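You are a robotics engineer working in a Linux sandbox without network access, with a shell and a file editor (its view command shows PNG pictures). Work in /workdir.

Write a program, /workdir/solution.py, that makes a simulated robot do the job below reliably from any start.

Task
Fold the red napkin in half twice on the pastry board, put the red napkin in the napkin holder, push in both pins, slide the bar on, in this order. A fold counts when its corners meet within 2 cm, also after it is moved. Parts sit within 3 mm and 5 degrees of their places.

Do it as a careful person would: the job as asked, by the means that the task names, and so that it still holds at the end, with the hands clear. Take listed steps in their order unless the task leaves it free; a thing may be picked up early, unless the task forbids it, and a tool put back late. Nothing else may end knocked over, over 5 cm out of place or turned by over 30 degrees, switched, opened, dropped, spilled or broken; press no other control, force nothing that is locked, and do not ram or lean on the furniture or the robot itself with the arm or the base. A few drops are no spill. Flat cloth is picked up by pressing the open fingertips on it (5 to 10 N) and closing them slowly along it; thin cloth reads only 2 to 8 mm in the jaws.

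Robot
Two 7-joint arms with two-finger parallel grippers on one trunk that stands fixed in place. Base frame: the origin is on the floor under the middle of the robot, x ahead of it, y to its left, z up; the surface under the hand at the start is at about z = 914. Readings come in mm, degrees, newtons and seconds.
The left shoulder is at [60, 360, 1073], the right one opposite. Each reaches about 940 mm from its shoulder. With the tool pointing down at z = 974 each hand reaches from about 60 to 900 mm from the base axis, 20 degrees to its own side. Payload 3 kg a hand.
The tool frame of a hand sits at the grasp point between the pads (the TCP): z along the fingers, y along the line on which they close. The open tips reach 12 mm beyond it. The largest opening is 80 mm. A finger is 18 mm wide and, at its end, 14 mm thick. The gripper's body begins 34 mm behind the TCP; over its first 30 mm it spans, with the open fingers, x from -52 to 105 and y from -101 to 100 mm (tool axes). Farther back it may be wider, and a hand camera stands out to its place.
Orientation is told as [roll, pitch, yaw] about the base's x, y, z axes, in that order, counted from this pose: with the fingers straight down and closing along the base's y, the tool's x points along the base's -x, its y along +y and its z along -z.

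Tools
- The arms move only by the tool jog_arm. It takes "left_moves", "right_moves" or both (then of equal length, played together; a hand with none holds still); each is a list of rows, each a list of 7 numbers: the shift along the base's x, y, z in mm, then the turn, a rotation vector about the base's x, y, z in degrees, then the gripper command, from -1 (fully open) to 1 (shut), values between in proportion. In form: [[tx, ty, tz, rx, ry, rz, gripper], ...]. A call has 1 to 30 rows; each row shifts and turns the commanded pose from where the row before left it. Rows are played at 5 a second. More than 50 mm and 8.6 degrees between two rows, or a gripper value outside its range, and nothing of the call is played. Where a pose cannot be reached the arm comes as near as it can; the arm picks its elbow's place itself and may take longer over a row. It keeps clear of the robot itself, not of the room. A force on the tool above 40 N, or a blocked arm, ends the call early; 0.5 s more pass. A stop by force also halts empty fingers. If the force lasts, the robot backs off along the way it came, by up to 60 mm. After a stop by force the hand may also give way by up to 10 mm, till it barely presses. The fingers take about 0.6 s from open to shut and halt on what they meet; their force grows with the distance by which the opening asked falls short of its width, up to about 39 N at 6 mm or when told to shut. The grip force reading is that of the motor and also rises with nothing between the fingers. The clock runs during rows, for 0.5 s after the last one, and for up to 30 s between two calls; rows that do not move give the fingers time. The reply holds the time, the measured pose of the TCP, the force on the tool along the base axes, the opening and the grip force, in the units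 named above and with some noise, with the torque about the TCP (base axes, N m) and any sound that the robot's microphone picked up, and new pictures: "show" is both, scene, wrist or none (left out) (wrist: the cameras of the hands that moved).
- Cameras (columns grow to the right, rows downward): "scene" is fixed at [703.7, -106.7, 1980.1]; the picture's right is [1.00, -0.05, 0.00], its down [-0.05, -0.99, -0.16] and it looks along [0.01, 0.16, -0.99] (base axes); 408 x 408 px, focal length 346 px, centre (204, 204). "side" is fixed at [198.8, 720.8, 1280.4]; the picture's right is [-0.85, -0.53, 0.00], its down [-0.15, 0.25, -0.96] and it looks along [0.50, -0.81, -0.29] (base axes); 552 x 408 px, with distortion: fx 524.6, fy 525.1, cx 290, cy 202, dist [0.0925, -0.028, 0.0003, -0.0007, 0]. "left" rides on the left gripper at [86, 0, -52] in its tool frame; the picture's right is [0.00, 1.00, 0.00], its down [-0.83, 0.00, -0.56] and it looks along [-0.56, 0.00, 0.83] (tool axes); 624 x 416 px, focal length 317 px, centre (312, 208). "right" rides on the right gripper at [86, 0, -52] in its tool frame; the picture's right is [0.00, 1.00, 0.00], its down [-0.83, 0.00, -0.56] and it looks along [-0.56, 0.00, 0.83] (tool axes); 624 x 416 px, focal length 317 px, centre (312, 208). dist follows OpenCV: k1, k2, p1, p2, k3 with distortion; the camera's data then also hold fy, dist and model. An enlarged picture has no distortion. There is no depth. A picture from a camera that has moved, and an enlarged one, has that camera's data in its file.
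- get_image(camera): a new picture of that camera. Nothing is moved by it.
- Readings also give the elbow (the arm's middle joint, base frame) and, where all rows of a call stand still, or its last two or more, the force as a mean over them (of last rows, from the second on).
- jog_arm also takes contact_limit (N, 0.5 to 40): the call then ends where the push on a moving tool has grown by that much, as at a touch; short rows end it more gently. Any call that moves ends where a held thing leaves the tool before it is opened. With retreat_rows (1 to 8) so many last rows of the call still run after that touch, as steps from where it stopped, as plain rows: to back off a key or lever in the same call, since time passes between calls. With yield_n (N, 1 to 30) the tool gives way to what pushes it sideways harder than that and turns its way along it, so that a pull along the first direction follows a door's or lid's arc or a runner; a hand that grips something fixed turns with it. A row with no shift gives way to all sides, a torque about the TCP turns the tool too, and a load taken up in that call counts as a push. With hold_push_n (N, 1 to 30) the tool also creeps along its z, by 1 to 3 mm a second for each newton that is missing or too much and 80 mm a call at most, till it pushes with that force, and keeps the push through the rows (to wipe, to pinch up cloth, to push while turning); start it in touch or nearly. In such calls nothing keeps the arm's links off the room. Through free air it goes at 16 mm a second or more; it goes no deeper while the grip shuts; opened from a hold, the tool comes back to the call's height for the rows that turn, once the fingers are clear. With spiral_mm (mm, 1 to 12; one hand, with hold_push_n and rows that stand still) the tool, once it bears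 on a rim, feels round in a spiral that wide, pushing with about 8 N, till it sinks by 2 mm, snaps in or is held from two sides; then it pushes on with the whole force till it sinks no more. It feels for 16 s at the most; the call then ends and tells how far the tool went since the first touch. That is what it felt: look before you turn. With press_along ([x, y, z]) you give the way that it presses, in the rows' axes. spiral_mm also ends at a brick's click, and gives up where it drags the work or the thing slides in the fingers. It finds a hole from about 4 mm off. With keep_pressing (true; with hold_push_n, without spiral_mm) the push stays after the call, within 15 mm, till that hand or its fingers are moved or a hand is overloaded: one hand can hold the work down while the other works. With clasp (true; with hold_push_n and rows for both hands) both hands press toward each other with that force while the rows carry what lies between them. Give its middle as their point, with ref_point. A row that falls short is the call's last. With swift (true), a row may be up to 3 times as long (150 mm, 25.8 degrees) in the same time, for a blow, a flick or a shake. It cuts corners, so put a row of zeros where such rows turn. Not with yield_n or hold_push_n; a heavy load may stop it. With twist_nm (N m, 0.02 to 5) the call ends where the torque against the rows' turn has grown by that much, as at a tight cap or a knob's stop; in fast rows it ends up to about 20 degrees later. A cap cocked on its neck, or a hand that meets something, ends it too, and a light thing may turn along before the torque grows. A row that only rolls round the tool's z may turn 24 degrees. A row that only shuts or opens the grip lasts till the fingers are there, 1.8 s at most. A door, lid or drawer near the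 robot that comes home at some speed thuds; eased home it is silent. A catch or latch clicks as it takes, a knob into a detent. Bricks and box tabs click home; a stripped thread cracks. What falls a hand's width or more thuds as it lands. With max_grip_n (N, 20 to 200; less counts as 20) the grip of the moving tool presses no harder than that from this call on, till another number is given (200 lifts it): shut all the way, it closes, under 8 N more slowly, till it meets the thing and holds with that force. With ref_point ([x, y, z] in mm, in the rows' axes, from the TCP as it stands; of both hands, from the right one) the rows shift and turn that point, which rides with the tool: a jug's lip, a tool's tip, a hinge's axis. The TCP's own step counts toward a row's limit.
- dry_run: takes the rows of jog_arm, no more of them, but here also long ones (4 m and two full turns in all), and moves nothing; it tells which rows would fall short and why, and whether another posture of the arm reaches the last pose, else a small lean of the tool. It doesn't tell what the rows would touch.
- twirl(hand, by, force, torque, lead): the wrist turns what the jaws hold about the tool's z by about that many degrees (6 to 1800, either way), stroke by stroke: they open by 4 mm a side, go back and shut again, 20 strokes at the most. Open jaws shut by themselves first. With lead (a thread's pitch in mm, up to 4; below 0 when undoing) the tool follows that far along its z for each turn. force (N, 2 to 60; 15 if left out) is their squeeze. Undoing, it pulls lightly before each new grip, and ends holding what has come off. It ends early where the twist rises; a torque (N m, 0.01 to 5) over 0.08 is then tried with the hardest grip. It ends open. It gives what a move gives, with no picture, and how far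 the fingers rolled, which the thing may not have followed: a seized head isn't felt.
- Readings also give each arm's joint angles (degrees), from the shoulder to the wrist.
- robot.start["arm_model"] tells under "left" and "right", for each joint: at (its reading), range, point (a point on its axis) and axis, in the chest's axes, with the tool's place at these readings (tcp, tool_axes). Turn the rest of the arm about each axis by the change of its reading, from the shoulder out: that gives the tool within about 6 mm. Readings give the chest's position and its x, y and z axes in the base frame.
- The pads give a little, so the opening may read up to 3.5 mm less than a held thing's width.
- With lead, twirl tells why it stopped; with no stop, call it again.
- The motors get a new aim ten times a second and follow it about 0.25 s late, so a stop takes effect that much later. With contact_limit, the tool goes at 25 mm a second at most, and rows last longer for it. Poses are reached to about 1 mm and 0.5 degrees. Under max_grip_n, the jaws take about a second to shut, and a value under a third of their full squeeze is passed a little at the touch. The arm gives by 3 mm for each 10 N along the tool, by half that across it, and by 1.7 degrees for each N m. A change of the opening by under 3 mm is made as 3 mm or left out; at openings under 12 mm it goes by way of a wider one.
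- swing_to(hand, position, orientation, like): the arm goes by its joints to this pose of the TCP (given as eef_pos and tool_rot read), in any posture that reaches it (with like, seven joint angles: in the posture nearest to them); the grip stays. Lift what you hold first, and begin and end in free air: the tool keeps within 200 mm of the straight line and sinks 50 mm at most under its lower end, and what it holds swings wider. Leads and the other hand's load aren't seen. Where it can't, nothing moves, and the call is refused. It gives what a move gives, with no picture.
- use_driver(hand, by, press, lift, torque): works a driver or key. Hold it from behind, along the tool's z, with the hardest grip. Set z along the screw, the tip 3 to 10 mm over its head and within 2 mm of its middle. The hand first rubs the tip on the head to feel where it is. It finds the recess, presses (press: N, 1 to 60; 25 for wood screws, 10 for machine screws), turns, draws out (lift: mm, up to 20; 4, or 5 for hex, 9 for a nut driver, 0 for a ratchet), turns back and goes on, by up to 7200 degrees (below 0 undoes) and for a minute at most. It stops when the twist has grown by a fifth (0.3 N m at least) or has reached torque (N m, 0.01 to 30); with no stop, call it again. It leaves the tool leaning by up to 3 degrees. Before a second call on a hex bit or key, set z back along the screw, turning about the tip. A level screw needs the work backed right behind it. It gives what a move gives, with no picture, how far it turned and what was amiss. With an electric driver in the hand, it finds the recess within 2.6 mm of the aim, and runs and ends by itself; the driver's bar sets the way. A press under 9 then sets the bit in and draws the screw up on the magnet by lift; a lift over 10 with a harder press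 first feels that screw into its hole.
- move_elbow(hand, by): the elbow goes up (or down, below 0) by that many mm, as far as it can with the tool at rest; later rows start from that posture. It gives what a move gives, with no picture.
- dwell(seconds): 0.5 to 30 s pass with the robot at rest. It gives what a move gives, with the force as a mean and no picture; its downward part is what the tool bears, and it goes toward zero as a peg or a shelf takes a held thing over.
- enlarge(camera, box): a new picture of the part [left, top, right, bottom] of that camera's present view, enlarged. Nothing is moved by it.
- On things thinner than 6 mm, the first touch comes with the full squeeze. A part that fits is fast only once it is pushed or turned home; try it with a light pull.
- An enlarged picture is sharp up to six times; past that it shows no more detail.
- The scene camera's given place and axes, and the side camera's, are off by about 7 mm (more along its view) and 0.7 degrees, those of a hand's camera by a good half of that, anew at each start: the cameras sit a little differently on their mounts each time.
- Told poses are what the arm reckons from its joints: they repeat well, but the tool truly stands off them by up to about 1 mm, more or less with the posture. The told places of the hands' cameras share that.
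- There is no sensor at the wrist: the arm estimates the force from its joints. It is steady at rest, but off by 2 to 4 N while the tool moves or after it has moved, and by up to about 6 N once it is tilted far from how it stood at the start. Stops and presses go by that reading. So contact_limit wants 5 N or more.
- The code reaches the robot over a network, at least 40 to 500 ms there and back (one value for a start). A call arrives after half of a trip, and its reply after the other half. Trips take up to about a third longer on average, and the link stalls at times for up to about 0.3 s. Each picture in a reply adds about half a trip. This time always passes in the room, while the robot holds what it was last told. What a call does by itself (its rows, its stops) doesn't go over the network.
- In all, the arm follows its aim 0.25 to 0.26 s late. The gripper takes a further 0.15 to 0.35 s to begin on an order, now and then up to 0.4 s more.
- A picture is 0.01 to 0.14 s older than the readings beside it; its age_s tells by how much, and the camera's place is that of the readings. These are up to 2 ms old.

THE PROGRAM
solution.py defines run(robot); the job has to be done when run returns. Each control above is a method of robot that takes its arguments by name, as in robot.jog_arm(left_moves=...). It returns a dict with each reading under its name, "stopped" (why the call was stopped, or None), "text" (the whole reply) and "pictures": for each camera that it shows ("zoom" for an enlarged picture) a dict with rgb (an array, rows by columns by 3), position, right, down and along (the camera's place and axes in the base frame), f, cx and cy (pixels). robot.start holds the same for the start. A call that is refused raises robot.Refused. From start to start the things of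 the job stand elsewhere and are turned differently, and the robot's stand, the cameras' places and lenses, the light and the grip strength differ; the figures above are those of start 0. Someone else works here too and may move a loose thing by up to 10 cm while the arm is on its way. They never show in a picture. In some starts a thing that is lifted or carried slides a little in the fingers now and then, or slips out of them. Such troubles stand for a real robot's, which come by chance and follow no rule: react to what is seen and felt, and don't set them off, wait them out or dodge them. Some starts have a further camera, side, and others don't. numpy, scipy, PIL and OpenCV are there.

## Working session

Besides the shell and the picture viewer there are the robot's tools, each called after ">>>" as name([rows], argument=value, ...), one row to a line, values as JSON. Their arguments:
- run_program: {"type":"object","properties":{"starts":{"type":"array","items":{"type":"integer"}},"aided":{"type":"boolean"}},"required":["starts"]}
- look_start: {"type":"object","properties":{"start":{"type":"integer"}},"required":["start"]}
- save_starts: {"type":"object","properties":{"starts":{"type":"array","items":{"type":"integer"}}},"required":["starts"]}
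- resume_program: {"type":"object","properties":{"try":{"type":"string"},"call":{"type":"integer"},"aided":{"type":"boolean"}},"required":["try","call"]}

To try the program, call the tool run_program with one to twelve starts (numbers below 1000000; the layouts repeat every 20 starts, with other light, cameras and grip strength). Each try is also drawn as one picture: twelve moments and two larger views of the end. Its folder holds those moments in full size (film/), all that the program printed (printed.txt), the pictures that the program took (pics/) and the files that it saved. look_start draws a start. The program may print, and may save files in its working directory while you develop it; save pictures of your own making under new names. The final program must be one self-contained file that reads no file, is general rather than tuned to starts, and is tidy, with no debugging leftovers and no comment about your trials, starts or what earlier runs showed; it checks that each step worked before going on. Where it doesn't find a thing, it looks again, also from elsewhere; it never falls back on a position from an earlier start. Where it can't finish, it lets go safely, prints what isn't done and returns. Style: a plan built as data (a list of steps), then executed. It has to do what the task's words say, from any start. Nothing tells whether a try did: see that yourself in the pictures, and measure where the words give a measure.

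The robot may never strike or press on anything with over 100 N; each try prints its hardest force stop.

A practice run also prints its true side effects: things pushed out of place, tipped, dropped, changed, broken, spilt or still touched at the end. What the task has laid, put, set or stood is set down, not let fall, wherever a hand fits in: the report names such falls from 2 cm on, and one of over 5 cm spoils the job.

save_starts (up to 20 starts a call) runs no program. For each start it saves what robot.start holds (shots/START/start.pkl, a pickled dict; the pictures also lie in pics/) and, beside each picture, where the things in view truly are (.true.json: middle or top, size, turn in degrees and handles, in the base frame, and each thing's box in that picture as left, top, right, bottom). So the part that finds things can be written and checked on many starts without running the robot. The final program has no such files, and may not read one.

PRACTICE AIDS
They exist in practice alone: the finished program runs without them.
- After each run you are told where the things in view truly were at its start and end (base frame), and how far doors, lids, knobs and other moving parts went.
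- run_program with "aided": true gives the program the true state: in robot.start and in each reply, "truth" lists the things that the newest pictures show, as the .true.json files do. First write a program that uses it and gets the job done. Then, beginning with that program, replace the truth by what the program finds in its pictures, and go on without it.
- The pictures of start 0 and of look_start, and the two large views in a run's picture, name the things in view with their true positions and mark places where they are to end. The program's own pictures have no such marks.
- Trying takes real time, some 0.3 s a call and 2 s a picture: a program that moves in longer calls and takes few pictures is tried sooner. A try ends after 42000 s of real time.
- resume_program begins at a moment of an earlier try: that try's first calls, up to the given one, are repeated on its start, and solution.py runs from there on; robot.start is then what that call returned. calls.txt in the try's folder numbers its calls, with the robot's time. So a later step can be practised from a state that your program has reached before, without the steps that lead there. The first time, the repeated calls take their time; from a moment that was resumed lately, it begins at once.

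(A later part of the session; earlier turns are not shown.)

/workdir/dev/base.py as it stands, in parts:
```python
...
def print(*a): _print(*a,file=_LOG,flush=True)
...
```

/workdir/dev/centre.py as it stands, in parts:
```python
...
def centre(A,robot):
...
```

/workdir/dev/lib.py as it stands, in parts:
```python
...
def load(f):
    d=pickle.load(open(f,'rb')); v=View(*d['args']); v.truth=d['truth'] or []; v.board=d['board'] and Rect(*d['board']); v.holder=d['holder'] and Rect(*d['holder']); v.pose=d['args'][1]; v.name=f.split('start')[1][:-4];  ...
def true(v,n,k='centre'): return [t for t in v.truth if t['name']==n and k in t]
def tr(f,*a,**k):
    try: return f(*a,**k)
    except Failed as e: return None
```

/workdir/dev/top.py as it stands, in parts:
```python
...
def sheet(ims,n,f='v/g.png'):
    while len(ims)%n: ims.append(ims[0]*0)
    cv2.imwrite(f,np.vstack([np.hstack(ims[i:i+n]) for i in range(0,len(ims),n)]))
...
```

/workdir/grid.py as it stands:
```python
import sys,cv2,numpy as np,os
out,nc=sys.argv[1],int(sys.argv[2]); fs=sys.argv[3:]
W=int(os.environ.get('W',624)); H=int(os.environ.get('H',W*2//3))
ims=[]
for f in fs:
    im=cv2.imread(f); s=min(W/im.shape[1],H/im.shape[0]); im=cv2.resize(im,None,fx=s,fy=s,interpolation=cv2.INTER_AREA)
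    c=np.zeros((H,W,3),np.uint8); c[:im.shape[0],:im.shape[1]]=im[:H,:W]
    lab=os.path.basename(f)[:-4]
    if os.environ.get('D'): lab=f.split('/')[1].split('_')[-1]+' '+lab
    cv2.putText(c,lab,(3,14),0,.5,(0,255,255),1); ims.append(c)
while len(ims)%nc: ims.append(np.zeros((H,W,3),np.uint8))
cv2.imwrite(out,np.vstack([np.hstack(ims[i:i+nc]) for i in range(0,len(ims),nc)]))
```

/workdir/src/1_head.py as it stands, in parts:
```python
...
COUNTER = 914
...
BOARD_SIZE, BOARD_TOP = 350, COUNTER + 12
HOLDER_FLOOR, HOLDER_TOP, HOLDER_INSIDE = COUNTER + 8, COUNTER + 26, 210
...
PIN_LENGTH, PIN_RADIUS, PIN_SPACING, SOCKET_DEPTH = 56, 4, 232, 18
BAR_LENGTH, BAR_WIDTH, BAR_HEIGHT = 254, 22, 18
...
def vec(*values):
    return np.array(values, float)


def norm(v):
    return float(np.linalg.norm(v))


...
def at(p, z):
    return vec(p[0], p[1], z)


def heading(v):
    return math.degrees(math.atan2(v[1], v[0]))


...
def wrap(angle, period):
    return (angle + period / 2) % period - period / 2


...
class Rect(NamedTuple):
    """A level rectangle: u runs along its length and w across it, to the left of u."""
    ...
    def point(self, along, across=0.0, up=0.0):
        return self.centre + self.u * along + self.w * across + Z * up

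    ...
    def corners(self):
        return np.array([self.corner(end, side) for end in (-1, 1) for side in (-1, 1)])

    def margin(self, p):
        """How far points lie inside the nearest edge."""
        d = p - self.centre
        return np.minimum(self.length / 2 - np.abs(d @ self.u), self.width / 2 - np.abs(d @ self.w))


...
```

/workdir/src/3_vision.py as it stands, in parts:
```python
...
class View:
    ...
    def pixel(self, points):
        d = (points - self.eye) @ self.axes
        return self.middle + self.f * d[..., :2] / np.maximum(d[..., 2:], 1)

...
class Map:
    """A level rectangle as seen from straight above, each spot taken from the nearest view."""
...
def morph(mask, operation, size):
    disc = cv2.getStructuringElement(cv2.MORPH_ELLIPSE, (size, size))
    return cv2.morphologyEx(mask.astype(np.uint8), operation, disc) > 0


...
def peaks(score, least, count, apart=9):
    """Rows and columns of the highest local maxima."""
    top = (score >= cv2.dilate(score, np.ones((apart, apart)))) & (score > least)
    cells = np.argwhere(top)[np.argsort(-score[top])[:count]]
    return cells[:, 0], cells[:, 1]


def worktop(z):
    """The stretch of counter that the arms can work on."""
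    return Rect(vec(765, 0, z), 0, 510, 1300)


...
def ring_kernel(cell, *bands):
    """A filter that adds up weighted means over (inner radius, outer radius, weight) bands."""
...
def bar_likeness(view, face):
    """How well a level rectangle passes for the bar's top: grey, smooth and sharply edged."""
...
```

```bash
cd /workdir; grep -n 'ACT\|FAIL\|brass pin\|= \|GOAL\|STEP' runs/046_start71/log.txt | cut -c1-150 | awk '/STEP slide the bar/{exit} 1' | grep -v 'upright_pins \[\]' | head -60;  awk '/STEP slide the bar/{f=1} f' runs/046_start71/log.txt | cut -c1-200 | head -90
```

```text
5:      T brass pin 605,-61,930 y-28.0 t90; 806,-300,950 y-105.0 t0; 
8:STEP put in the near pin call 0
9:ACT pin_stands
12:    = find_holder [688.5,-300 yaw 0.0 210x210]
13:    = upright_pins [[805.0, -299.5, 940.0]]
14:GOAL pin_stands False [682,-291 yaw 2.0 137x129]
15:ACT fetch_pin
25:    ? lying_pin FAILED no pin lies in view
35:    ? lying_pin FAILED no pin lies in view
45:    ? lying_pin FAILED no pin lies in view
55:    = lying_pin [605.4,-61.7 yaw 63.2 56x8]
70:      T brass pin 629,22,930 y-89.0 t90; 806,-300,950 y-105.0 t0; 
73:    = find_board [734.7,24.3 yaw 1.9 350x350]
83:    = lying_pin [627.9,20.9 yaw 1.5 56x8]
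101:      T brass pin 594,59,954 y-14.0 t180; 806,-300,950 y-105.0 t0; 
104:    = find_board [734.3,24.4 yaw 2.0 350x350]
110:    = upright_pins [[593.0, 59.9, 926.0]]
111:    = upright_pins [[594.1, 59.4, 926.0]]
112:    = upright_pins [[595.2, 55.4, 934.0]]
113:    = upright_pins [[592.7, 54.9, 934.0]]
114:ACT insert_pin
118:    = upright_pins [[594.2, 59.4, 926.0]]
125:      T brass pin 573,-300,995 y-15.0 t180; 806,-300,950 y-105.0 t0; 
127:    = exact_socket [573.3, -300.0, 940.0]
133:ACT pin_stands
135:      T brass pin 573,-300,950 y-15.0 t180; 806,-300,950 y-105.0 t0; 
137:    = find_holder [689,-300.5 yaw 0.2 210x210]
138:    = upright_pins [[804.9, -299.7, 940.0], [576.6, -304.0, 940.0]]
139:GOAL pin_stands True [682,-291 yaw 2.0 137x129]
140:STEP push the near pin home call 80
141:ACT look_for_holder
144:    = find_holder [689,-300.5 yaw 0.2 210x210]
145:ACT push_pin_home
STEP slide the bar on call 85
ACT bar_is_on
  #86 t=378.1/7 | l 600,330.1,1089.7 r-0,0,-90 F0,-1.4,-0.9 g79.8 | r 689.3,-330.9,1095.5 r0,0,90 F-3.7,0.2,-0.7 g79.8  
      T brass pin 574,-300,950 y-15.0 t180; 806,-300,950 y-105.0 t0; 
    view v087_bar_is_on_r
GOAL bar_is_on False [682,-291 yaw 2.0 137x129]
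ACT fetch_bar
  #88 t=380.9/8 | l 699.2,350.6,1119.3 r-0,0,-90 F0.1,-0.1,0 g79.8 | r 600.6,-329,1090.2 r0,0,90 F0.1,-0.2,-1.3 g79.8  
    view v089_fetch_bar_l
    ? find_bar FAILED the bar is not in view
  #90 t=384.8/13 | l 620.4,449,1119.9 r-0,0,-90 F1.5,0.1,0.3 g79.8 | r 599.9,-330,1090.8 r0,0,90 F-0.3,1.2,-0.7 g79.8  
    view v091_fetch_bar_l
    ? find_bar FAILED the bar is not in view
  #92 t=388.0/11 | l 790.2,429.6,1119.4 r8,1,-90 F-0.3,-0.7,1.3 g79.8 | r 599.8,-330,1090.6 r0,0,90 F-0.4,-0.9,-0.7 g79.8  
    view v093_fetch_bar_l
    = find_bar [727.3,317.3 yaw 6.3 254x22]
  #94 t=390.6/10 | l 725,346.6,1036.7 r0,0,-84 F0.5,-0.1,1.6 g79.8  
    view v095_fetch_bar_l
    = find_bar [726.7,317.6 yaw 5.8 254x22]
  #96 t=395.7/18 | l 725.8,317.7,971.8 r-0,0,6 F1.3,0.8,0.3 g31.7  
  #97 t=396.7/4 | l 726.4,318.3,949.7 r-0,0,6 F0.6,0.1,1 g31.7  
  #98 t=397.8/3 | l 726.9,317.4,948.6 r0,-0,6 F0.4,-0.4,1 g31.7  
  #99 t=399.6/7 | l 726.7,317.2,926.3 r0,0,6 F0,-0.7,2.8 g31.7 {'contact_limit': 10} 
  #100 t=401.2/8 | l 726.7,317.3,926.4 r0,0,6 F0.6,-0.4,2.1 g22.0  
  #101 t=402.8/11 | l 725.9,317.1,962.1 r0,0,6 F1.8,-1,-1.7 g22.0  
  #102 t=406.1/20 | l 629.6,21.5,962.3 r0,0,-88 F0.4,-0.2,-2.7 g22.0  
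  #103 t=407.1/6 | l 629.3,20.5,949.5 r0,-0,-88 F0.2,0,-1.3 g22.0  
  #104 t=409.9/17 | l 629.7,20.6,938.3 r0,-0,-88 F0.9,-1.5,-1.8 g22.0 {'contact_limit': 8} stopped in row 10 (left hand): the force on the tool changed by as much as was asked; the commanded pose now 
   >> stopped in row 10 (left hand): the force on the tool changed by as much as was asked; the commanded pose now lies on the row's line, as far along as the tool got
  #105 t=411.4/8 | l 629.8,20.4,938.5 r0,-0,-88 F0.9,-1.6,0.7 g31.9  
  #106 t=412.9/6 | l 629,20.9,983.2 r0,-0,-88 F0.4,0.4,-0.6 g31.9  
ACT slide_bar_on
  #107 t=416.4/14 | l 599.8,328.8,1090.3 r0,-0,-90 F1,-0.2,0.1 g31.9 | r 630,-99.3,1040.1 r0,0,50 F-0.7,0,-0.3 g31.5  
  #108 t=418.7/10 | r 594.9,20.4,1012 r0,0,-0 F-2.5,-1.3,0.2 g31.5  
      T weight bar 630,20,935 y-88.0 t0; 
    view v109_slide_bar_on_r
    = find_bar [628.9,19.5 yaw -87.3 254x22]
    = bar_on_board [629.3,19.1 yaw -87.6 254x22]
  #110 t=423.0/16 | r 630.1,18.6,985.7 r0,0,93 F-2.1,-0.5,-1.1 g31.5  
  #111 t=424.0/5 | r 630,19.2,963.8 r0,0,92 F0.2,0,0.3 g31.5  
  #112 t=425.1/4 | r 628.5,18.1,964 r0,0,92 F0,-0.3,-0.8 g31.5  
  #113 t=426.2/4 | r 629.8,19.8,964.1 r0,0,92 F-1,-0.6,-0.5 g31.5  
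  #114 t=427.2/4 | r 628.9,19,963.9 r0,0,92 F-1.8,-0.4,-1.1 g31.5  
  #115 t=429.1/7 | r 629,18.9,940.7 r0,0,92 F-0.9,-2.2,0.1 g31.5 {'contact_limit': 10} 
  #116 t=430.6/8 | r 629,18.9,940.9 r0,0,92 F-0.9,-2.5,0.4 g21.9  
  #117 t=431.9/9 | r 629.6,18.6,962.4 r0,0,92 F-1.3,-1.7,-4.3 g21.9  
  #118 t=433.4/9 | r 634.4,-42.4,1003.4 r-0,-0,92 F-0.4,-0.2,-1.9 g0.0  stopped in row 4 (right hand): the held thing left the tool; the commanded pose is now the measured one
   >> stopped in row 4 (right hand): the held thing left the tool; the commanded pose is now the measured one
FAIL slide_bar_on Failed('stopped in row 4 (right hand): the held thing left the tool; the commanded pose is now the measured one') 
  #119 t=435.6/8 | l 599,329.6,1090 r0,-0,-90 F1.1,-0.7,-0.1 g61.9  
  #120 t=436.6/5 | l 599.1,329.5,1090 r0,-0,-90 F1.1,-0.7,0 g61.9  
  #121 t=438.1/6 | r 634.5,-42.7,1003.2 r-0,0,92 F-1,-0.5,-2.4 g30.0  
  #122 t=439.1/4 | r 635.3,-43,1040.1 r-0,0,92 F0,-2.4,-0.5 g30.0  
ACT bar_is_on
  #123 t=441.8/11 | l 599.6,330.5,1090.1 r-0,-0,-90 F-0.2,-0.5,-0.4 g61.9 | r 688.7,-330.9,1095.1 r0,0,90 F-1.8,-0.6,-0.7 g80.0  
      T weight bar 658,1,937 y-87.0 t90; 
    view v124_bar_is_on_r
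GOAL bar_is_on False [682,-291 yaw 2.0 137x129]
ACT fetch_bar
  #125 t=444.5/5 | l 699.8,130.4,1130.5 r-0,0,-90 F0,1.2,0 g80.0 | r 699.1,-130.5,1130.8 r0,0,90 F0.5,-0.5,0.3 g80.0  
    view v126_fetch_bar_l
    view v127_fetch_bar_r
    = find_board [734.6,24.5 yaw 1.9 350x350]
  #128 t=448.9/15 | l 600.3,329.3,1090.5 r-0,-0,-90 F-0.4,0.8,0.2 g80.0 | r 635.3,-42,1119.2 r0,0,90 F-0.7,-0.2,-0.5 g80.0  
    view v129_fetch_bar_r
    ? find_bar FAILED the bar is not in view
  #130 t=453.3/12 | l 599,330,1090.3 r0,-0,-90 F0.3,0.2,0.4 g80.0 | r 679.5,-79.6,1120.9 r0,0,90 F-0.3,1.8,-2.7 g80.0  
    view v131_fetch_bar_r
    ? find_bar FAILED the bar is not in view
  #132 t=457.9/15 | l 678.8,121,1120.2 r-0,0,-90 F-0.7,0.8,-0.6 g80.0 | r 599.5,-329.3,1089.6 r0,-0,90 F0.3,-0.4,-0.1 g80.0  
    view v133_fetch_bar_l
    ? find_bar FAILED the bar is not in view
  #134 t=463.3/16 | l 599.5,329.5,1090.2 r-0,-0,-90 F1.3,0.6,0.3 g80.0 | r 659.6,-260.8,1120 r0,0,90 F-0.1,-1.2,0 g80.0  
    view v135_fetch_bar_r
    ? find_bar FAILED the bar is not in view
  #136 t=469.8/23 | l 829.8,62.2,1120.6 r30,-11,-93 F0.5,-0.9,0.2 g80.0 | r 599.6,-328.9,1090.1 r0,0,90 F-0.5,-2.8,-1.3 g80.0  
    view v137_fetch_bar_l
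    ? find_bar FAILED the bar is not in view
  #138 t=474.3/17 | l 598.8,332.3,1090.5 r0,-0,-90 F1.2,-2.3,0 g80.0 | r 830.3,-199.3,1119.2 r-20,-4,91 F-1.7,-0.5,0.2 g80.0  
    view v139_fetch_bar_r
    ? find_bar FAILED the bar is not in view
  #140 t=479.6/19 | l 788.8,252.5,1120.6 r9,-2,-90 F0.4,0,0.7 g80.0 | r 599.9,-330.9,1090.7 r0,0,90 F1,1.8,-0.4 g80.0  
    view v141_fetch_bar_l
    ? find_bar FAILED the bar is not in view
  #142 t=484.8/19 | l 600.4,290.1,1120.5 r0,-0,-90 F0.2,0.3,-0.6 g80.0 | r 599.6,-330.2,1089.4 r0,0,90 F-1.1,-0.8,0.1 g80.0  
    view v143_fetch_bar_l
    ? find_bar FAILED the bar is not in view
  #144 t=489.0/14 | l 598.5,330.3,1090.9 r0,-0,-90 F1.7,-0.7,0.1 g80.0 | r 659.7,-419.8,1120.6 r0,0,90 F-1,-1.1,0.1 g80.0  
    view v145_fetch_bar_r
    = find_bar [579,-303 yaw 89.0 254x22]
```

```bash
cd /workdir && cat dev/lib.py dev/top.py; ls runs/*/v*_fetch_bar_*.pkl runs/*/v*slide_bar*.pkl | wc -l; ls dev; nproc; D=1 W=500 python3 grid.py v/g.png 3 runs/046_start71/v{089,091,093,126,129,131,133,145,147}_*.png && echo ok
```

```text
import sys,pickle,glob,time
exec(''.join(open(f).read() for f in sorted(glob.glob('/workdir/src/[0-9]_*.py'))).replace('    if best < 4','    global BEST; BEST=(best,bar)\n    if best < 4'))
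np.set_printoptions(precision=1,suppress=True,linewidth=200)
def load(f):
    d=pickle.load(open(f,'rb')); v=View(*d['args']); v.truth=d['truth'] or []; v.board=d['board'] and Rect(*d['board']); v.holder=d['holder'] and Rect(*d['holder']); v.pose=d['args'][1]; v.name=f.split('start')[1][:-4]; return v
def true(v,n,k='centre'): return [t for t in v.truth if t['name']==n and k in t]
def tr(f,*a,**k):
    try: return f(*a,**k)
    except Failed as e: return None
exec(open('/workdir/dev/lib.py').read())
def top_img(views,c,size=(360,360),z=930,cell=0.7):
    a,b=np.meshgrid(np.arange(size[1]/2,-size[1]/2,-cell),np.arange(size[0]/2,-size[0]/2,-cell))
    P=np.dstack([c[0]+b,c[1]+a,np.full(a.shape,z)])
    out=np.zeros(P.shape,np.uint8); best=np.full(a.shape,np.inf)
    for v in views:
        u,w=v.pixel(P).astype(np.float32).transpose(2,0,1)
        im=cv2.remap(v.rgb,u,w,cv2.INTER_CUBIC); seen=cv2.remap(np.ones(v.rgb.shape[:2],np.uint8) if len(views)==1 else v.clear,u,w,cv2.INTER_NEAREST)>0
        d=np.where(seen,np.linalg.norm(P-v.eye,axis=2),np.inf); out[d<best]=im[d<best]; best=np.minimum(best,d)
    out=np.clip(out*(200/np.percentile(out,98)),0,255).astype(np.uint8)[:,:,::-1].copy()
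    for v in views:
        for t in true(v,'red napkin','own_corners'):
            for k,p in enumerate(t['own_corners']):
                q=(int((c[1]+size[1]/2-p[1])/cell),int((c[0]+size[0]/2-p[0])/cell))
                cv2.circle(out,q,2,[(255,0,0),(0,255,0),(0,255,255),(255,0,255)][k],-1)
    cv2.putText(out,views[0].name,(2,12),0,.45,(255,255,255),1)
    return out
def sheet(ims,n,f='v/g.png'):
    while len(ims)%n: ims.append(ims[0]*0)
    cv2.imwrite(f,np.vstack([np.hstack(ims[i:i+n]) for i in range(0,len(ims),n)]))
def surveys(d,size=(340,340),cell=0.8,pat=('survey','measures','lies_')):
    fs=[f for f in sorted(glob.glob(d+'/v*.pkl')) if any(p in f for p in pat)]; ims=[]
    for a,b in zip(fs[::2],fs[1::2]):
        vs=[load(a),load(b)]; ims.append(top_img(vs,true(vs[0],'red napkin')[0]['centre'],size,cell=cell))
    return ims
275
base.py
cal.py
centre.py
col.py
e1.py
e10.py
e11.py
e2.py
e3.py
e4.py
e5.py
e6.py
e7.py
e8.py
e9.py
ed.py
f2.py
fq.py
lib.py
res.py
spy.py
sv.py
t1.py
t2.py
t3.py
t4.py
t5.py
t6.py
tab.py
tab2.py
top.py
vary.py
vary0.py
vary1.py
vary19.py
vary24.py
vary26.py
2
ok
```

View /workdir/v/g.png

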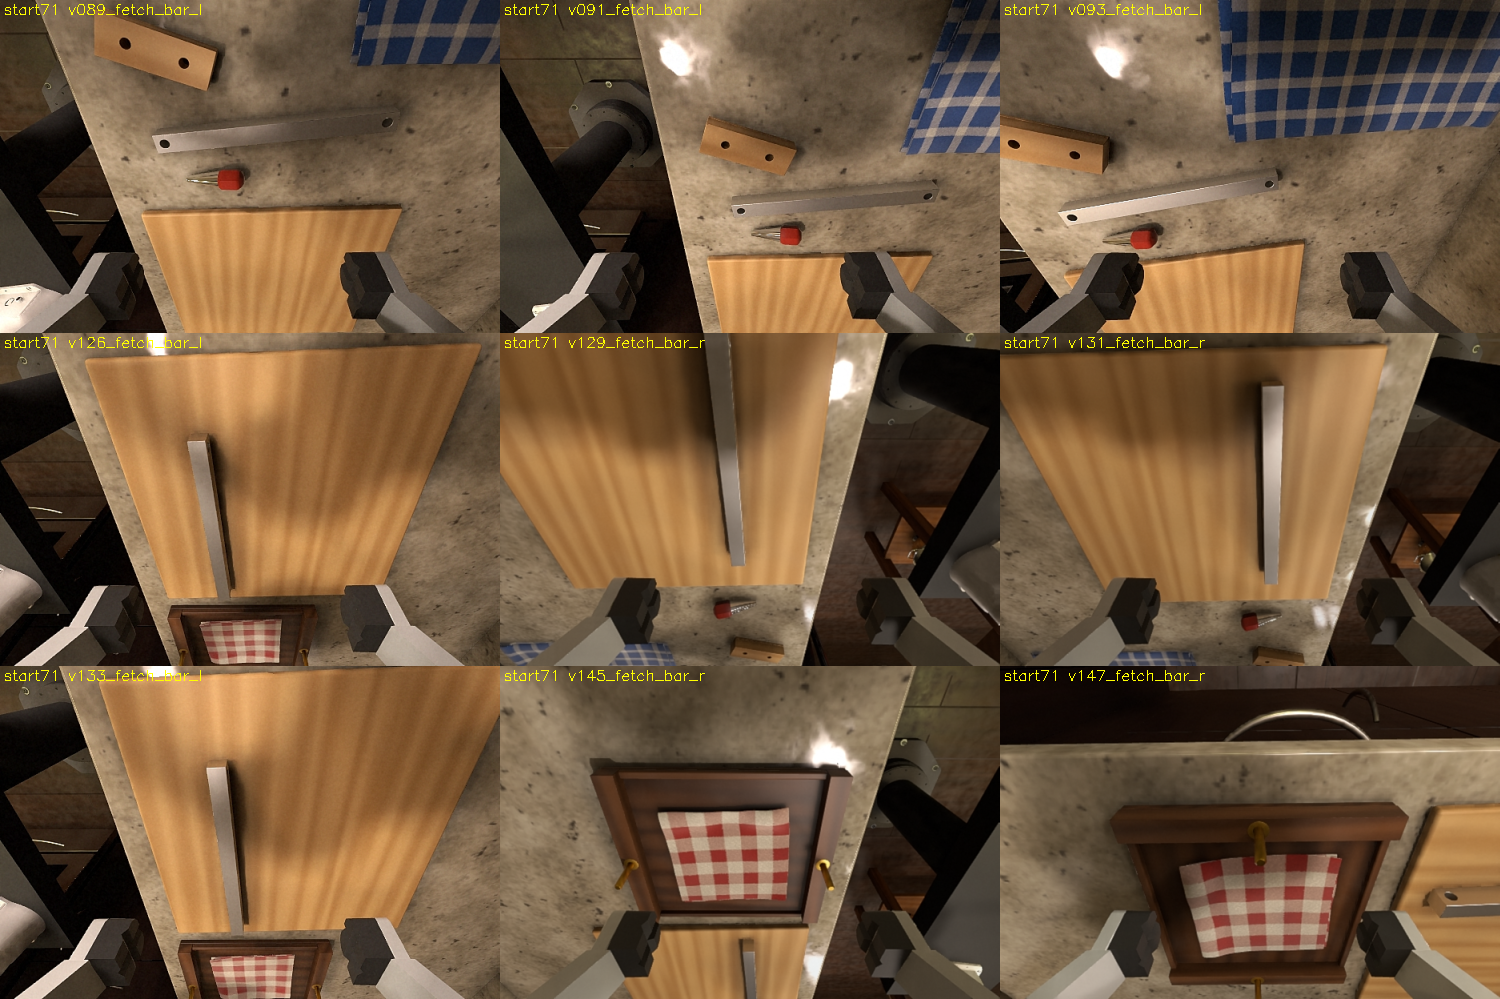

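```bash
cd /workdir && cat > dev/b1.py <<'EOF'
exec(open('/workdir/dev/lib.py').read())
fs=sorted(glob.glob('runs/*/v*_fetch_bar_*.pkl')+glob.glob('runs/*/v*slide_bar*.pkl'))
fs=[f for f in fs if not ('046_' in f and int(f.split('/v')[1][:3])>165)]
out=[]
for f in fs:
    try: v=load(f)
    except Exception as e: continue
    t=true(v,'weight bar'); vis=0; T=None
    if t:
        T=Rect(vec(*t[0]['centre']),t[0]['yaw'],254,22); T=T._replace(centre=T.centre+Z*(11 if t[0]['tilt']>45 else 9))
        vis=Map([v],T).seen.mean()
    if not v.truth: continue
    out.append((f,T and tuple(T),vis,t[0]['tilt'] if t else None))
    r=tr(find_bar,v,[COUNTER,BOARD_TOP,HOLDER_TOP]); s,b=BEST
    ok=T is not None and b is not None and norm((b.centre-T.centre)[:2])<12
    if (vis>.97 and (not ok or s<7)) or (not ok and s>3): print(f[5:-4],f'vis {vis:.2f} ok {ok} s {s:.1f}', 'true likeness %.1f'%bar_likeness(v,T) if T else '', t[0]['tilt'] if t else '')
pickle.dump(out,open('dev/bars.pkl','wb')); print(len(out),sum(o[2]>.97 for o in out))
EOF
time python3 dev/b1.py
```

```text
015_start22/v239_fetch_bar_l vis 1.00 ok True s 5.5 true likeness 5.4 0
015_start22/v241_fetch_bar_l vis 1.00 ok False s 5.0 true likeness 4.7 0
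015_start25/v246_fetch_bar_l vis 1.00 ok True s 4.3 true likeness 4.6 0
015_start25/v248_fetch_bar_l vis 1.00 ok True s 4.2 true likeness 4.1 0
015_start25/v252_fetch_bar_l vis 1.00 ok True s 5.0 true likeness 5.1 0
015_start25/v267_fetch_bar_r vis 1.00 ok True s 2.6 true likeness 3.0 0
015_start25/v271_fetch_bar_l vis 1.00 ok True s 4.9 true likeness 5.2 0
015_start26/v243_fetch_bar_l vis 1.00 ok True s 5.2 true likeness 6.9 0
015_start28/v245_fetch_bar_l vis 1.00 ok True s 6.0 true likeness 6.2 0
015_start28/v247_fetch_bar_l vis 1.00 ok True s 7.0 true likeness 6.7 0
015_start28/v259_fetch_bar_l vis 1.00 ok True s 5.2 true likeness 5.0 0
015_start28/v261_fetch_bar_l vis 1.00 ok True s 5.1 true likeness 4.5 0
015_start28/v317_slide_bar_on_r vis 0.34 ok False s 3.2 true likeness 0.0 0
015_start28/v349_slide_bar_on_r vis 0.34 ok False s 3.4 true likeness 0.0 0
015_start28/v366_fetch_bar_l vis 0.81 ok False s 3.1 true likeness 0.0 0
015_start28/v381_slide_bar_on_r vis 0.34 ok False s 3.2 true likeness 0.0 0
015_start28/v398_fetch_bar_l vis 0.81 ok False s 3.5 true likeness 0.0 0
015_start28/v413_slide_bar_on_r vis 0.34 ok False s 3.2 true likeness 0.0 0
041_start33/v155_fetch_bar_l vis 1.00 ok True s 6.2 true likeness 6.4 0
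041_start46/v331_fetch_bar_l vis 1.00 ok True s 5.8 true likeness 6.0 0
041_start46/v355_slide_bar_on_r vis 0.34 ok False s 3.0 true likeness 0.0 0
041_start48/v156_fetch_bar_l vis 1.00 ok True s 5.5 true likeness 5.4 0
041_start48/v158_fetch_bar_l vis 1.00 ok False s 6.1 true likeness 4.5 0
041_start52/v167_fetch_bar_l vis 1.00 ok True s 5.9 true likeness 6.1 0
041_start56/v159_fetch_bar_l vis 1.00 ok False s 5.0 true likeness 4.7 0
041_start56/v172_slide_bar_on_r vis 0.97 ok True s 6.8 true likeness 6.8 0
046_start71/v089_fetch_bar_l vis 1.00 ok True s 4.2 true likeness 4.2 0
046_start71/v091_fetch_bar_l vis 1.00 ok True s 4.3 true likeness 4.3 0
046_start71/v095_fetch_bar_l vis 1.00 ok True s 4.7 true likeness 5.1 0
046_start71/v126_fetch_bar_l vis 1.00 ok False s 2.5 true likeness 10.3 90
046_start71/v127_fetch_bar_r vis 1.00 ok False s 3.3 true likeness 24.1 90
046_start71/v129_fetch_bar_r vis 0.99 ok True s 1.7 true likeness 20.4 90
046_start71/v131_fetch_bar_r vis 1.00 ok False s 3.2 true likeness 27.5 90
046_start71/v133_fetch_bar_l vis 1.00 ok False s 2.3 true likeness 12.8 90
046_start71/v135_fetch_bar_r vis 1.00 ok False s 3.4 true likeness 15.3 90
046_start71/v143_fetch_bar_l vis 1.00 ok False s 1.5 true likeness 11.5 90
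046_start71/v145_fetch_bar_r vis 0.63 ok False s 9.6 true likeness 0.0 90
046_start71/v163_fetch_bar_l vis 1.00 ok False s 3.2 true likeness 9.8 90
046_start71/v164_fetch_bar_r vis 1.00 ok False s 3.5 true likeness 24.0 90
117 82
real	3m23.881s
user	3m18.808s
sys	0m7.597s
```

```bash
cd /workdir && cat > dev/b2.py <<'EOF'
exec(open('/workdir/dev/top.py').read())
ims=[]
for n in sys.argv[1:]:
    v=load(glob.glob('runs/'+n+'*.pkl')[0]); t=true(v,'weight bar')
    im=v.rgb[:,:,::-1].copy()
    for lv,col in (([COUNTER],(0,255,0)),([COUNTER,BOARD_TOP,HOLDER_TOP],(0,0,255))):
        tr(find_bar,v,lv); s,b=BEST
        print(n,len(lv),round(s,1),b and (b.centre,round(b.yaw,1)),t[0]['centre'],t[0]['yaw'])
        if b:
            for p in v.pixel(b.corners()+18*Z): cv2.circle(im,tuple(int(x) for x in p),2,col,-1)
    ims.append(cv2.resize(im,(624,416)))
sheet(ims,2)
EOF
python3 dev/b2.py 015_start22/v241 041_start48/v158 041_start56/v159 015_start25/v248 015_start25/v267 046_start71/v095 && echo ok
```

```text
015_start22/v241 1 4.6 (array([700. , 311.4, 913.2]), 5.0) [701.0, 310.0, 923.0] 5.0
015_start22/v241 3 5.0 (array([678.2, 335.3, 941.2]), 2.2) [701.0, 310.0, 923.0] 5.0
041_start48/v158 1 4.6 (array([708.6, 316.3, 912.3]), 3.7) [708.0, 317.0, 923.0] 4.0
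041_start48/v158 3 6.1 (array([683.4, 339.4, 943.4]), 2.9) [708.0, 317.0, 923.0] 4.0
041_start56/v159 1 4.6 (array([672.5, 322.7, 914.2]), 6.2) [672.0, 322.0, 923.0] 6.0
041_start56/v159 3 5.0 (array([649.7, 344.9, 942.1]), 4.1) [672.0, 322.0, 923.0] 6.0
015_start25/v248 1 4.2 (array([721.6, 311.9, 913.9]), 4.9) [722.0, 313.0, 923.0] 5.0
015_start25/v248 3 4.2 (array([721.6, 311.9, 913.9]), 4.9) [722.0, 313.0, 923.0] 5.0
015_start25/v267 1 2.6 (array([721.6, 310.4, 912.9]), 7.5) [722.0, 310.0, 923.0] 7.0
015_start25/v267 3 2.6 (array([721.6, 310.4, 912.9]), 7.5) [722.0, 310.0, 923.0] 7.0
046_start71/v095 1 4.7 (array([726.7, 317.6, 911.4]), 5.8) [727.0, 319.0, 923.0] 6.0
046_start71/v095 3 4.7 (array([726.7, 317.6, 911.4]), 5.8) [727.0, 319.0, 923.0] 6.0
ok
```

View /workdir/v/g.png

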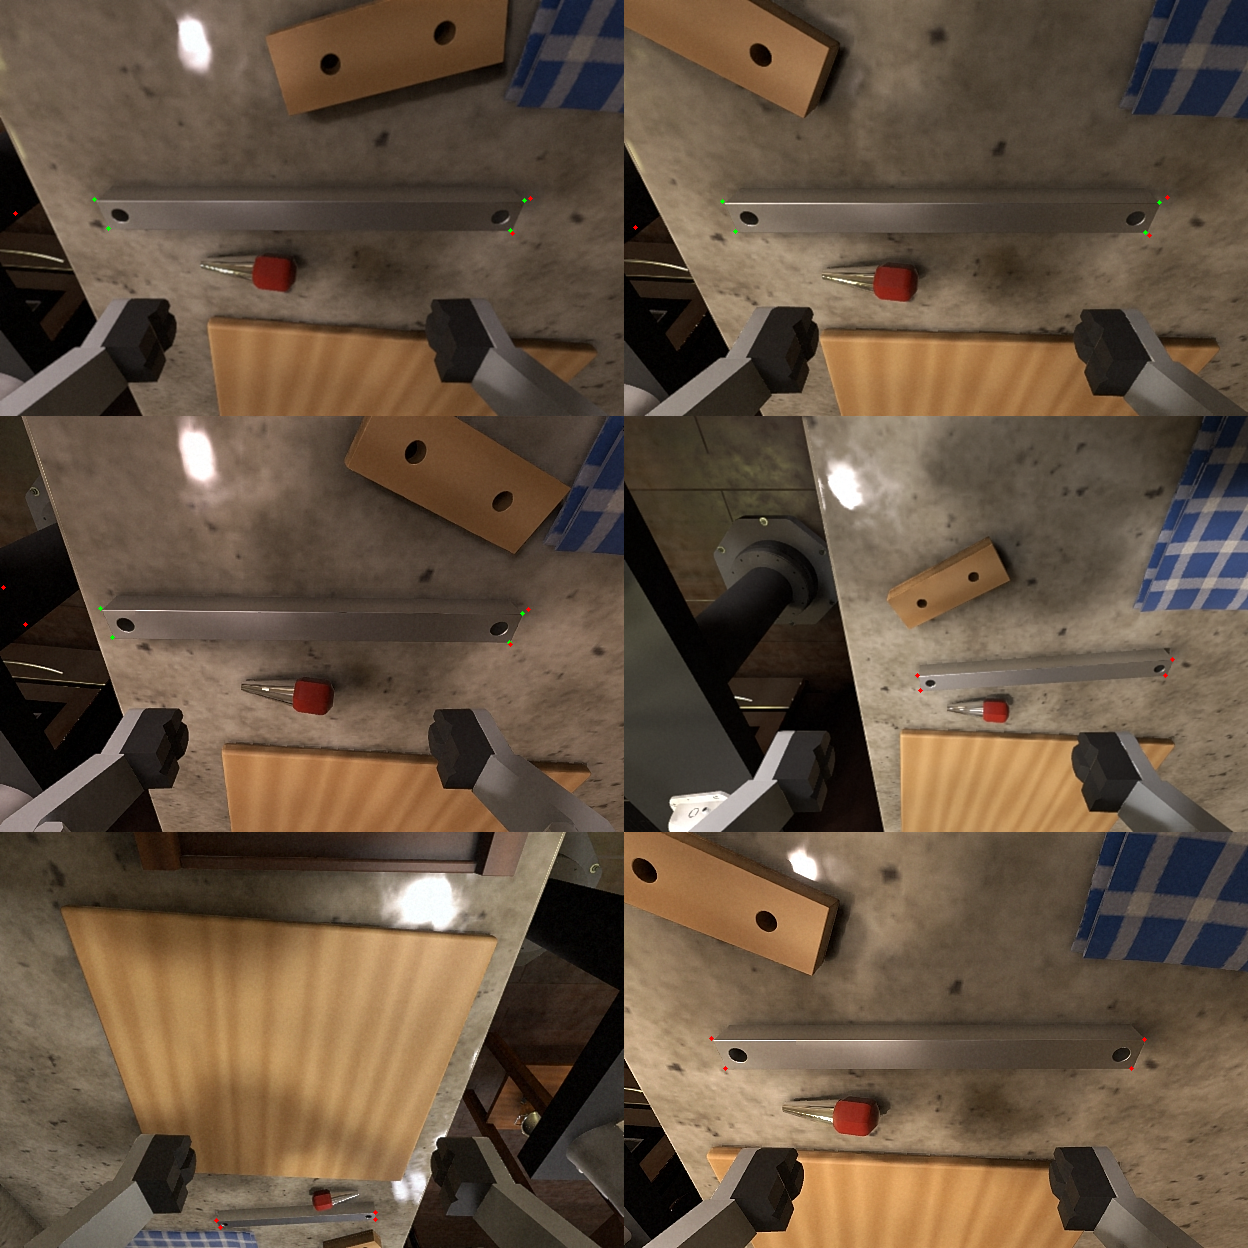

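```bash
cd /workdir && cat > dev/b3.py <<'EOF'
exec(open('/workdir/dev/top.py').read())
B=[o for o in pickle.load(open('dev/bars.pkl','rb')) if o[2]>.97]
ims=[];rows=[]
for f,T,vis,tilt in B:
    v=load(f); T=Rect(*T); m=Map([v],T._replace(length=200,width=90))
    I=np.dstack([m.red,m.yellow,m.light]); ins=I[38:52].mean(0); a=I[22:30].mean(0); b=I[60:68].mean(0)
    d=(ins-(a+b)/2); c=(d[:,1]-d[:,0]).reshape(5,40).mean(1)
    rows.append((c.max(),f))
    if T.centre[2]<940: print(f[5:-4].replace('_fetch_bar','').replace('_start','/'),(ins.mean(0)*100).round(),(d.mean(0)*100).round(),(c*100).round())
rows.sort(reverse=True)
for _,f in rows[:12]:
    v=load(f); t=cv2.GaussianBlur(v.tones,(0,0),1.5); g=np.clip(128+600*(t[...,0]*.7-t[...,1]-.08*t[...,2]),0,255).astype(np.uint8)
    ims.append(cv2.resize(cv2.merge([g]*3),(390,260)))
sheet(ims,4)
EOF
python3 dev/b3.py && echo ok
```

```text
015/22/v239_l [ -2.  -8. -19.] [-2. -9. 12.] [-6. -8. -6. -6. -5.]
015/22/v241_l [ -1.  -5. -34.] [-2. -7. -1.] [-4. -6. -6. -6. -2.]
015/25/v246_l [ -2.  -5. -31.] [-2. -7.  9.] [-7. -5. -5. -4. -1.]
015/25/v248_l [-3. -8. -3.] [-3. -8. -5.] [-6. -7. -7. -5. -3.]
015/25/v250_l [ -5. -11.  26.] [ -5. -11.  30.] [-5. -6. -7. -6. -7.]
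015/25/v252_l [ -1.  -4. -31.] [-2. -5.  4.] [-4. -4. -4. -4.  1.]
015/25/v267_r [ -7. -16. -43.] [ -6. -14. -28.] [-10.  -9.  -8.  -8.  -7.]
015/25/v269_l [ -3.  -9. -15.] [ -5. -11.  29.] [-6. -8. -9. -7. -3.]
015/25/v271_l [ -1.  -4. -25.] [-2. -5.  6.] [-4. -4. -5. -4. -0.]
015/26/v241_l [ -5. -12.  17.] [ -4. -12.  37.] [-7. -8. -8. -9. -8.]
015/26/v243_l [ -2.  -6. -28.] [-2. -6. 11.] [-5. -5. -4. -6. -1.]
015/28/v245_l [ -2.  -7. -24.] [-2. -8.  8.] [-7. -7. -7. -6. -4.]
015/28/v247_l [ -1.  -5. -41.] [-2. -6. -6.] [-5. -6. -5. -5. -1.]
015/28/v259_l [ -0.  -4. -45.] [-1. -6. -2.] [-9. -6. -4. -3. -3.]
015/28/v261_l [ -1.  -5. -41.] [-2. -6.  2.] [-5. -6. -6. -4. -0.]
041/33/v153_l [ -4. -11.  -2.] [ -4. -11.  20.] [-7. -8. -8. -7. -5.]
041/33/v155_l [ -1.  -5. -27.] [-2. -6.  1.] [-6. -5. -5. -5. -1.]
041/40/v159_l [ -3.  -8. -13.] [-3. -8. 32.] [-5. -5. -6. -5. -3.]
041/40/v161_l [ -1.  -5. -44.] [-3. -7. 15.] [-3. -5. -4. -6. -3.]
041/42/v154_l [ -2.  -7. -27.] [-2. -8. 16.] [-6. -7. -6. -6. -4.]
041/42/v156_l [ -2.  -5. -38.] [-2. -6.  6.] [-4. -7. -6. -4. -1.]
041/46/v329_l [ -5. -12.  37.] [ -4. -12.  37.] [-7. -7. -8. -9. -8.]
041/46/v331_l [ -2.  -6. -21.] [-2. -6. 11.] [-4. -4. -5. -5. -2.]
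041/48/v156_l [ -2.  -7. -28.] [-2. -9. 14.] [-7. -8. -8. -6. -3.]
041/48/v158_l [ -1.  -5. -35.] [-2. -6.  4.] [-4. -6. -6. -5. -1.]
041/52/v165_l [ -4. -11.   6.] [ 2. -2. 78.] [ 0.  0. -6. -8. -8.]
041/52/v167_l [  2.   4. -65.] [ 9. 14.  1.] [10. 12.  5.  1. -1.]
041/56/v157_l [ -3. -10.  13.] [ -3. -11.  32.] [-6. -7. -8. -9. -6.]
041/56/v159_l [ -2.  -6. -26.] [-1. -6.  1.] [-4. -6. -5. -5. -2.]
041/60/v156_l [ -4. -10.  -4.] [ -4. -10.  27.] [-6. -6. -7. -7. -6.]
041/60/v158_l [ -3.  -8. -22.] [-3. -8. 14.] [-3. -6. -6. -7. -4.]
041/62/v163_l [ -3. -10.  -4.] [ -3. -10.  26.] [-8. -9. -9. -6. -3.]
041/62/v165_l [ -3.  -7. -31.] [-2. -7.  1.] [-6. -6. -5. -4. -1.]
041/67/v156_l [ -9. -13.  38.] [-11. -17.  93.] [-7. -4. -2. -7. -9.]
041/67/v158_l [  0.  -4. -81.] [  0.  -5. -30.] [-4. -4. -5. -6. -6.]
046/71/v089_l [ -1.  -6. -40.] [-2. -8. 13.] [-7. -7. -8. -5. -3.]
046/71/v091_l [ -2.  -8. -27.] [-2. -9. -9.] [-7. -8. -7. -5. -3.]
046/71/v093_l [ -5. -12.  19.] [ -5. -12.  31.] [-6. -7. -8. -7. -8.]
046/71/v095_l [ -1.  -5. -37.] [-2. -7. 10.] [-5. -7. -6. -6.  0.]
ok
```

View /workdir/v/g.png

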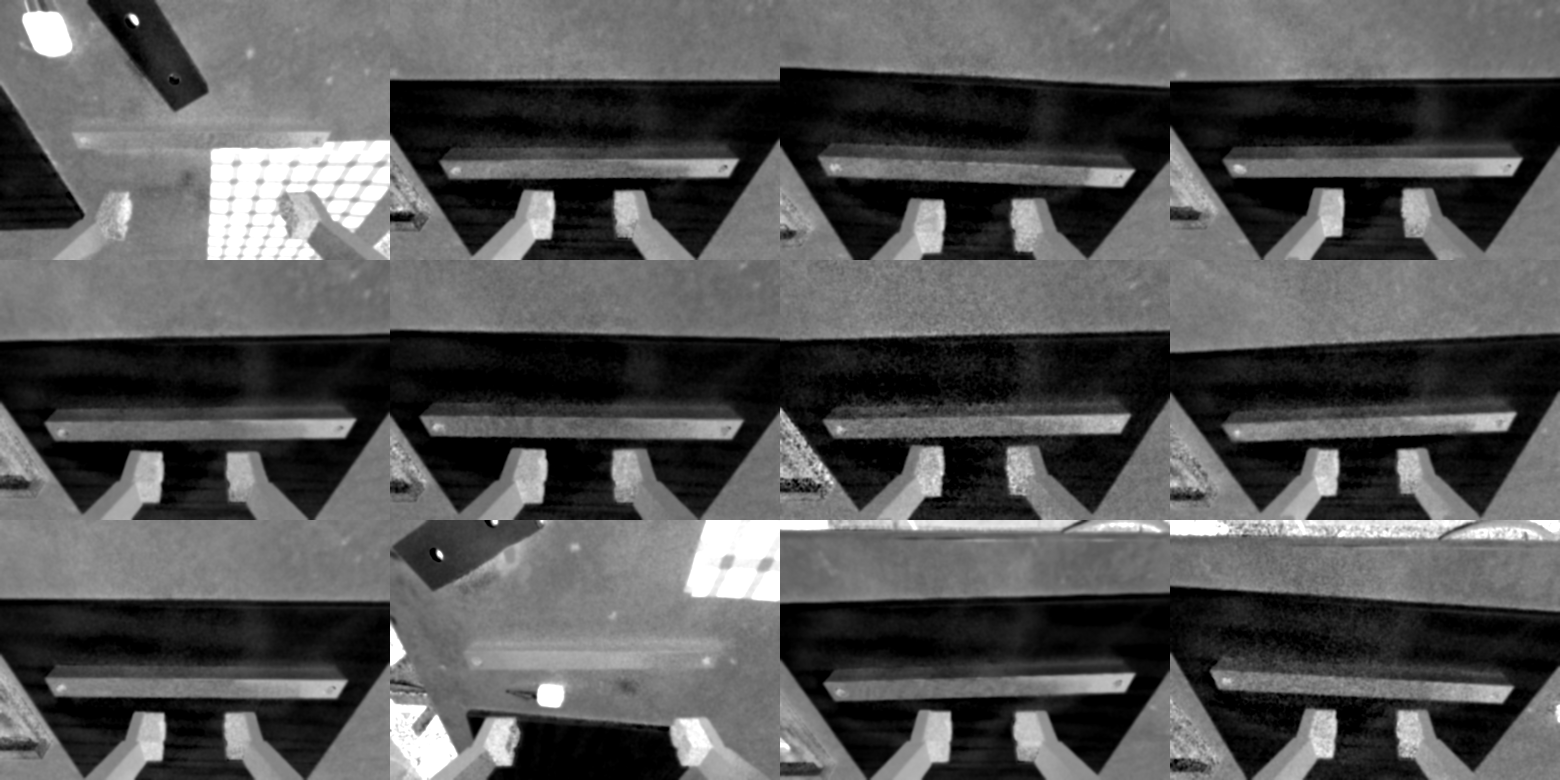

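```bash
cd /workdir && python3 -c "import cv2; print(cv2.__version__, hasattr(cv2,'createLineSegmentDetector'))" && cat > dev/b4.py <<'EOF'
exec(open('/workdir/dev/top.py').read())
def by_holes(top):
    darkness = cv2.filter2D(top.light, -1, ring_kernel(1, (0, 4.5, -1), (6, 9, 1)))
    darkness *= morph(top.seen, cv2.MORPH_ERODE, 11) & (cv2.blur(top.red, (15, 15)) < 0.2)
    cells = peaks(darkness, 0.15, 100)
    holes = zip(top.points[cells], np.minimum(darkness[cells], 0.6) / 0.6)
    for (a, dark_a), (b, dark_b) in itertools.combinations(holes, 2):
        scale = norm(a - b) / PIN_SPACING
        if abs(scale - 1) < 0.04:
            yield Rect((a + b) / 2, wrap(heading(b - a), 180), BAR_LENGTH * scale, BAR_WIDTH), math.sqrt(dark_a * dark_b)
def by_edges(view, top):
    grey = np.uint8(np.clip(160 + 100 * (top.light - 2 * top.yellow), 0, 255))
    lines = cv2.createLineSegmentDetector().detect(grey)[0]
    for line in [] if lines is None else lines.reshape(-1, 2, 2):
        a, b = [top.points[0, 0] + at(cell, 0) for cell in line]
        for side in (-10, 10) if norm(b - a) > 70 else ():
            strip = Rect((a + b) / 2, wrap(heading(b - a), 180), 2 * BAR_LENGTH, 12)
            strip = strip._replace(centre=strip.point(0, side))
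            m = Map([view], strip)
            profile = np.dstack([m.red, m.yellow, m.light]).mean(0)
            steps = np.linalg.norm(profile[2:] - profile[:-2], axis=1)
            w = np.lib.stride_tricks.sliding_window_view(steps, BAR_LENGTH + 9)
            fit = np.minimum(w[:, :9].max(1), w[:, -9:].max(1)) / (w[:, 25:-25].max(1) + 0.01)
            yield Rect(strip.point(fit.argmax() + 5 - BAR_LENGTH / 2), strip.yaw, BAR_LENGTH, 20), 0
B=pickle.load(open('dev/bars.pkl','rb')); out=[]
t0=time.time()
for f,T,vis,tilt in B[int(sys.argv[1])::2]:
    v=load(f); T=T and Rect(*T)
    def ground(p): return HOLDER_TOP if v.holder.margin(p)>-20 else BOARD_TOP if v.board.margin(p)>0 else COUNTER
    cs=[]
    for level in (COUNTER,BOARD_TOP,HOLDER_TOP):
        top=Map([v],worktop(level+BAR_HEIGHT))
        for face,dark in [*by_holes(top),*by_edges(v,top)]:
            mid=v.eye+(face.centre-v.eye)*BAR_LENGTH/face.length-18*Z
            if abs(mid[2]-ground(mid))>9: continue
            m=Map([v], face._replace(length=face.length + 15, width=face.width + 13))
            if m.seen[11:-10,30:-30].mean()<.7: continue
            err=None if T is None else (abs((mid-T.centre)@T.u),abs((mid-T.centre)@T.w),abs(wrap(face.yaw-T.yaw,180)))
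            cs.append((np.dstack([m.red,m.yellow,m.light]).astype(np.float16),m.seen,dark,err,mid,face.yaw))
    out.append((f,vis,tilt,cs))
pickle.dump(out,open(f'/tmp/c{sys.argv[1]}.pkl','wb')); print(time.time()-t0,np.mean([len(o[3]) for o in out]))
EOF
(python3 dev/b4.py 0 & python3 dev/b4.py 1; wait); ls -la /tmp/c?.pkl
```

```text
4.12.0 True
72.69254636764526 188.08620689655172
78.21202898025513 209.0677966101695
-rw-r--r-- 1 agent agent 809827959 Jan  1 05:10 /tmp/c0.pkl
-rw-r--r-- 1 agent agent 717066264 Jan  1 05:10 /tmp/c1.pkl
```

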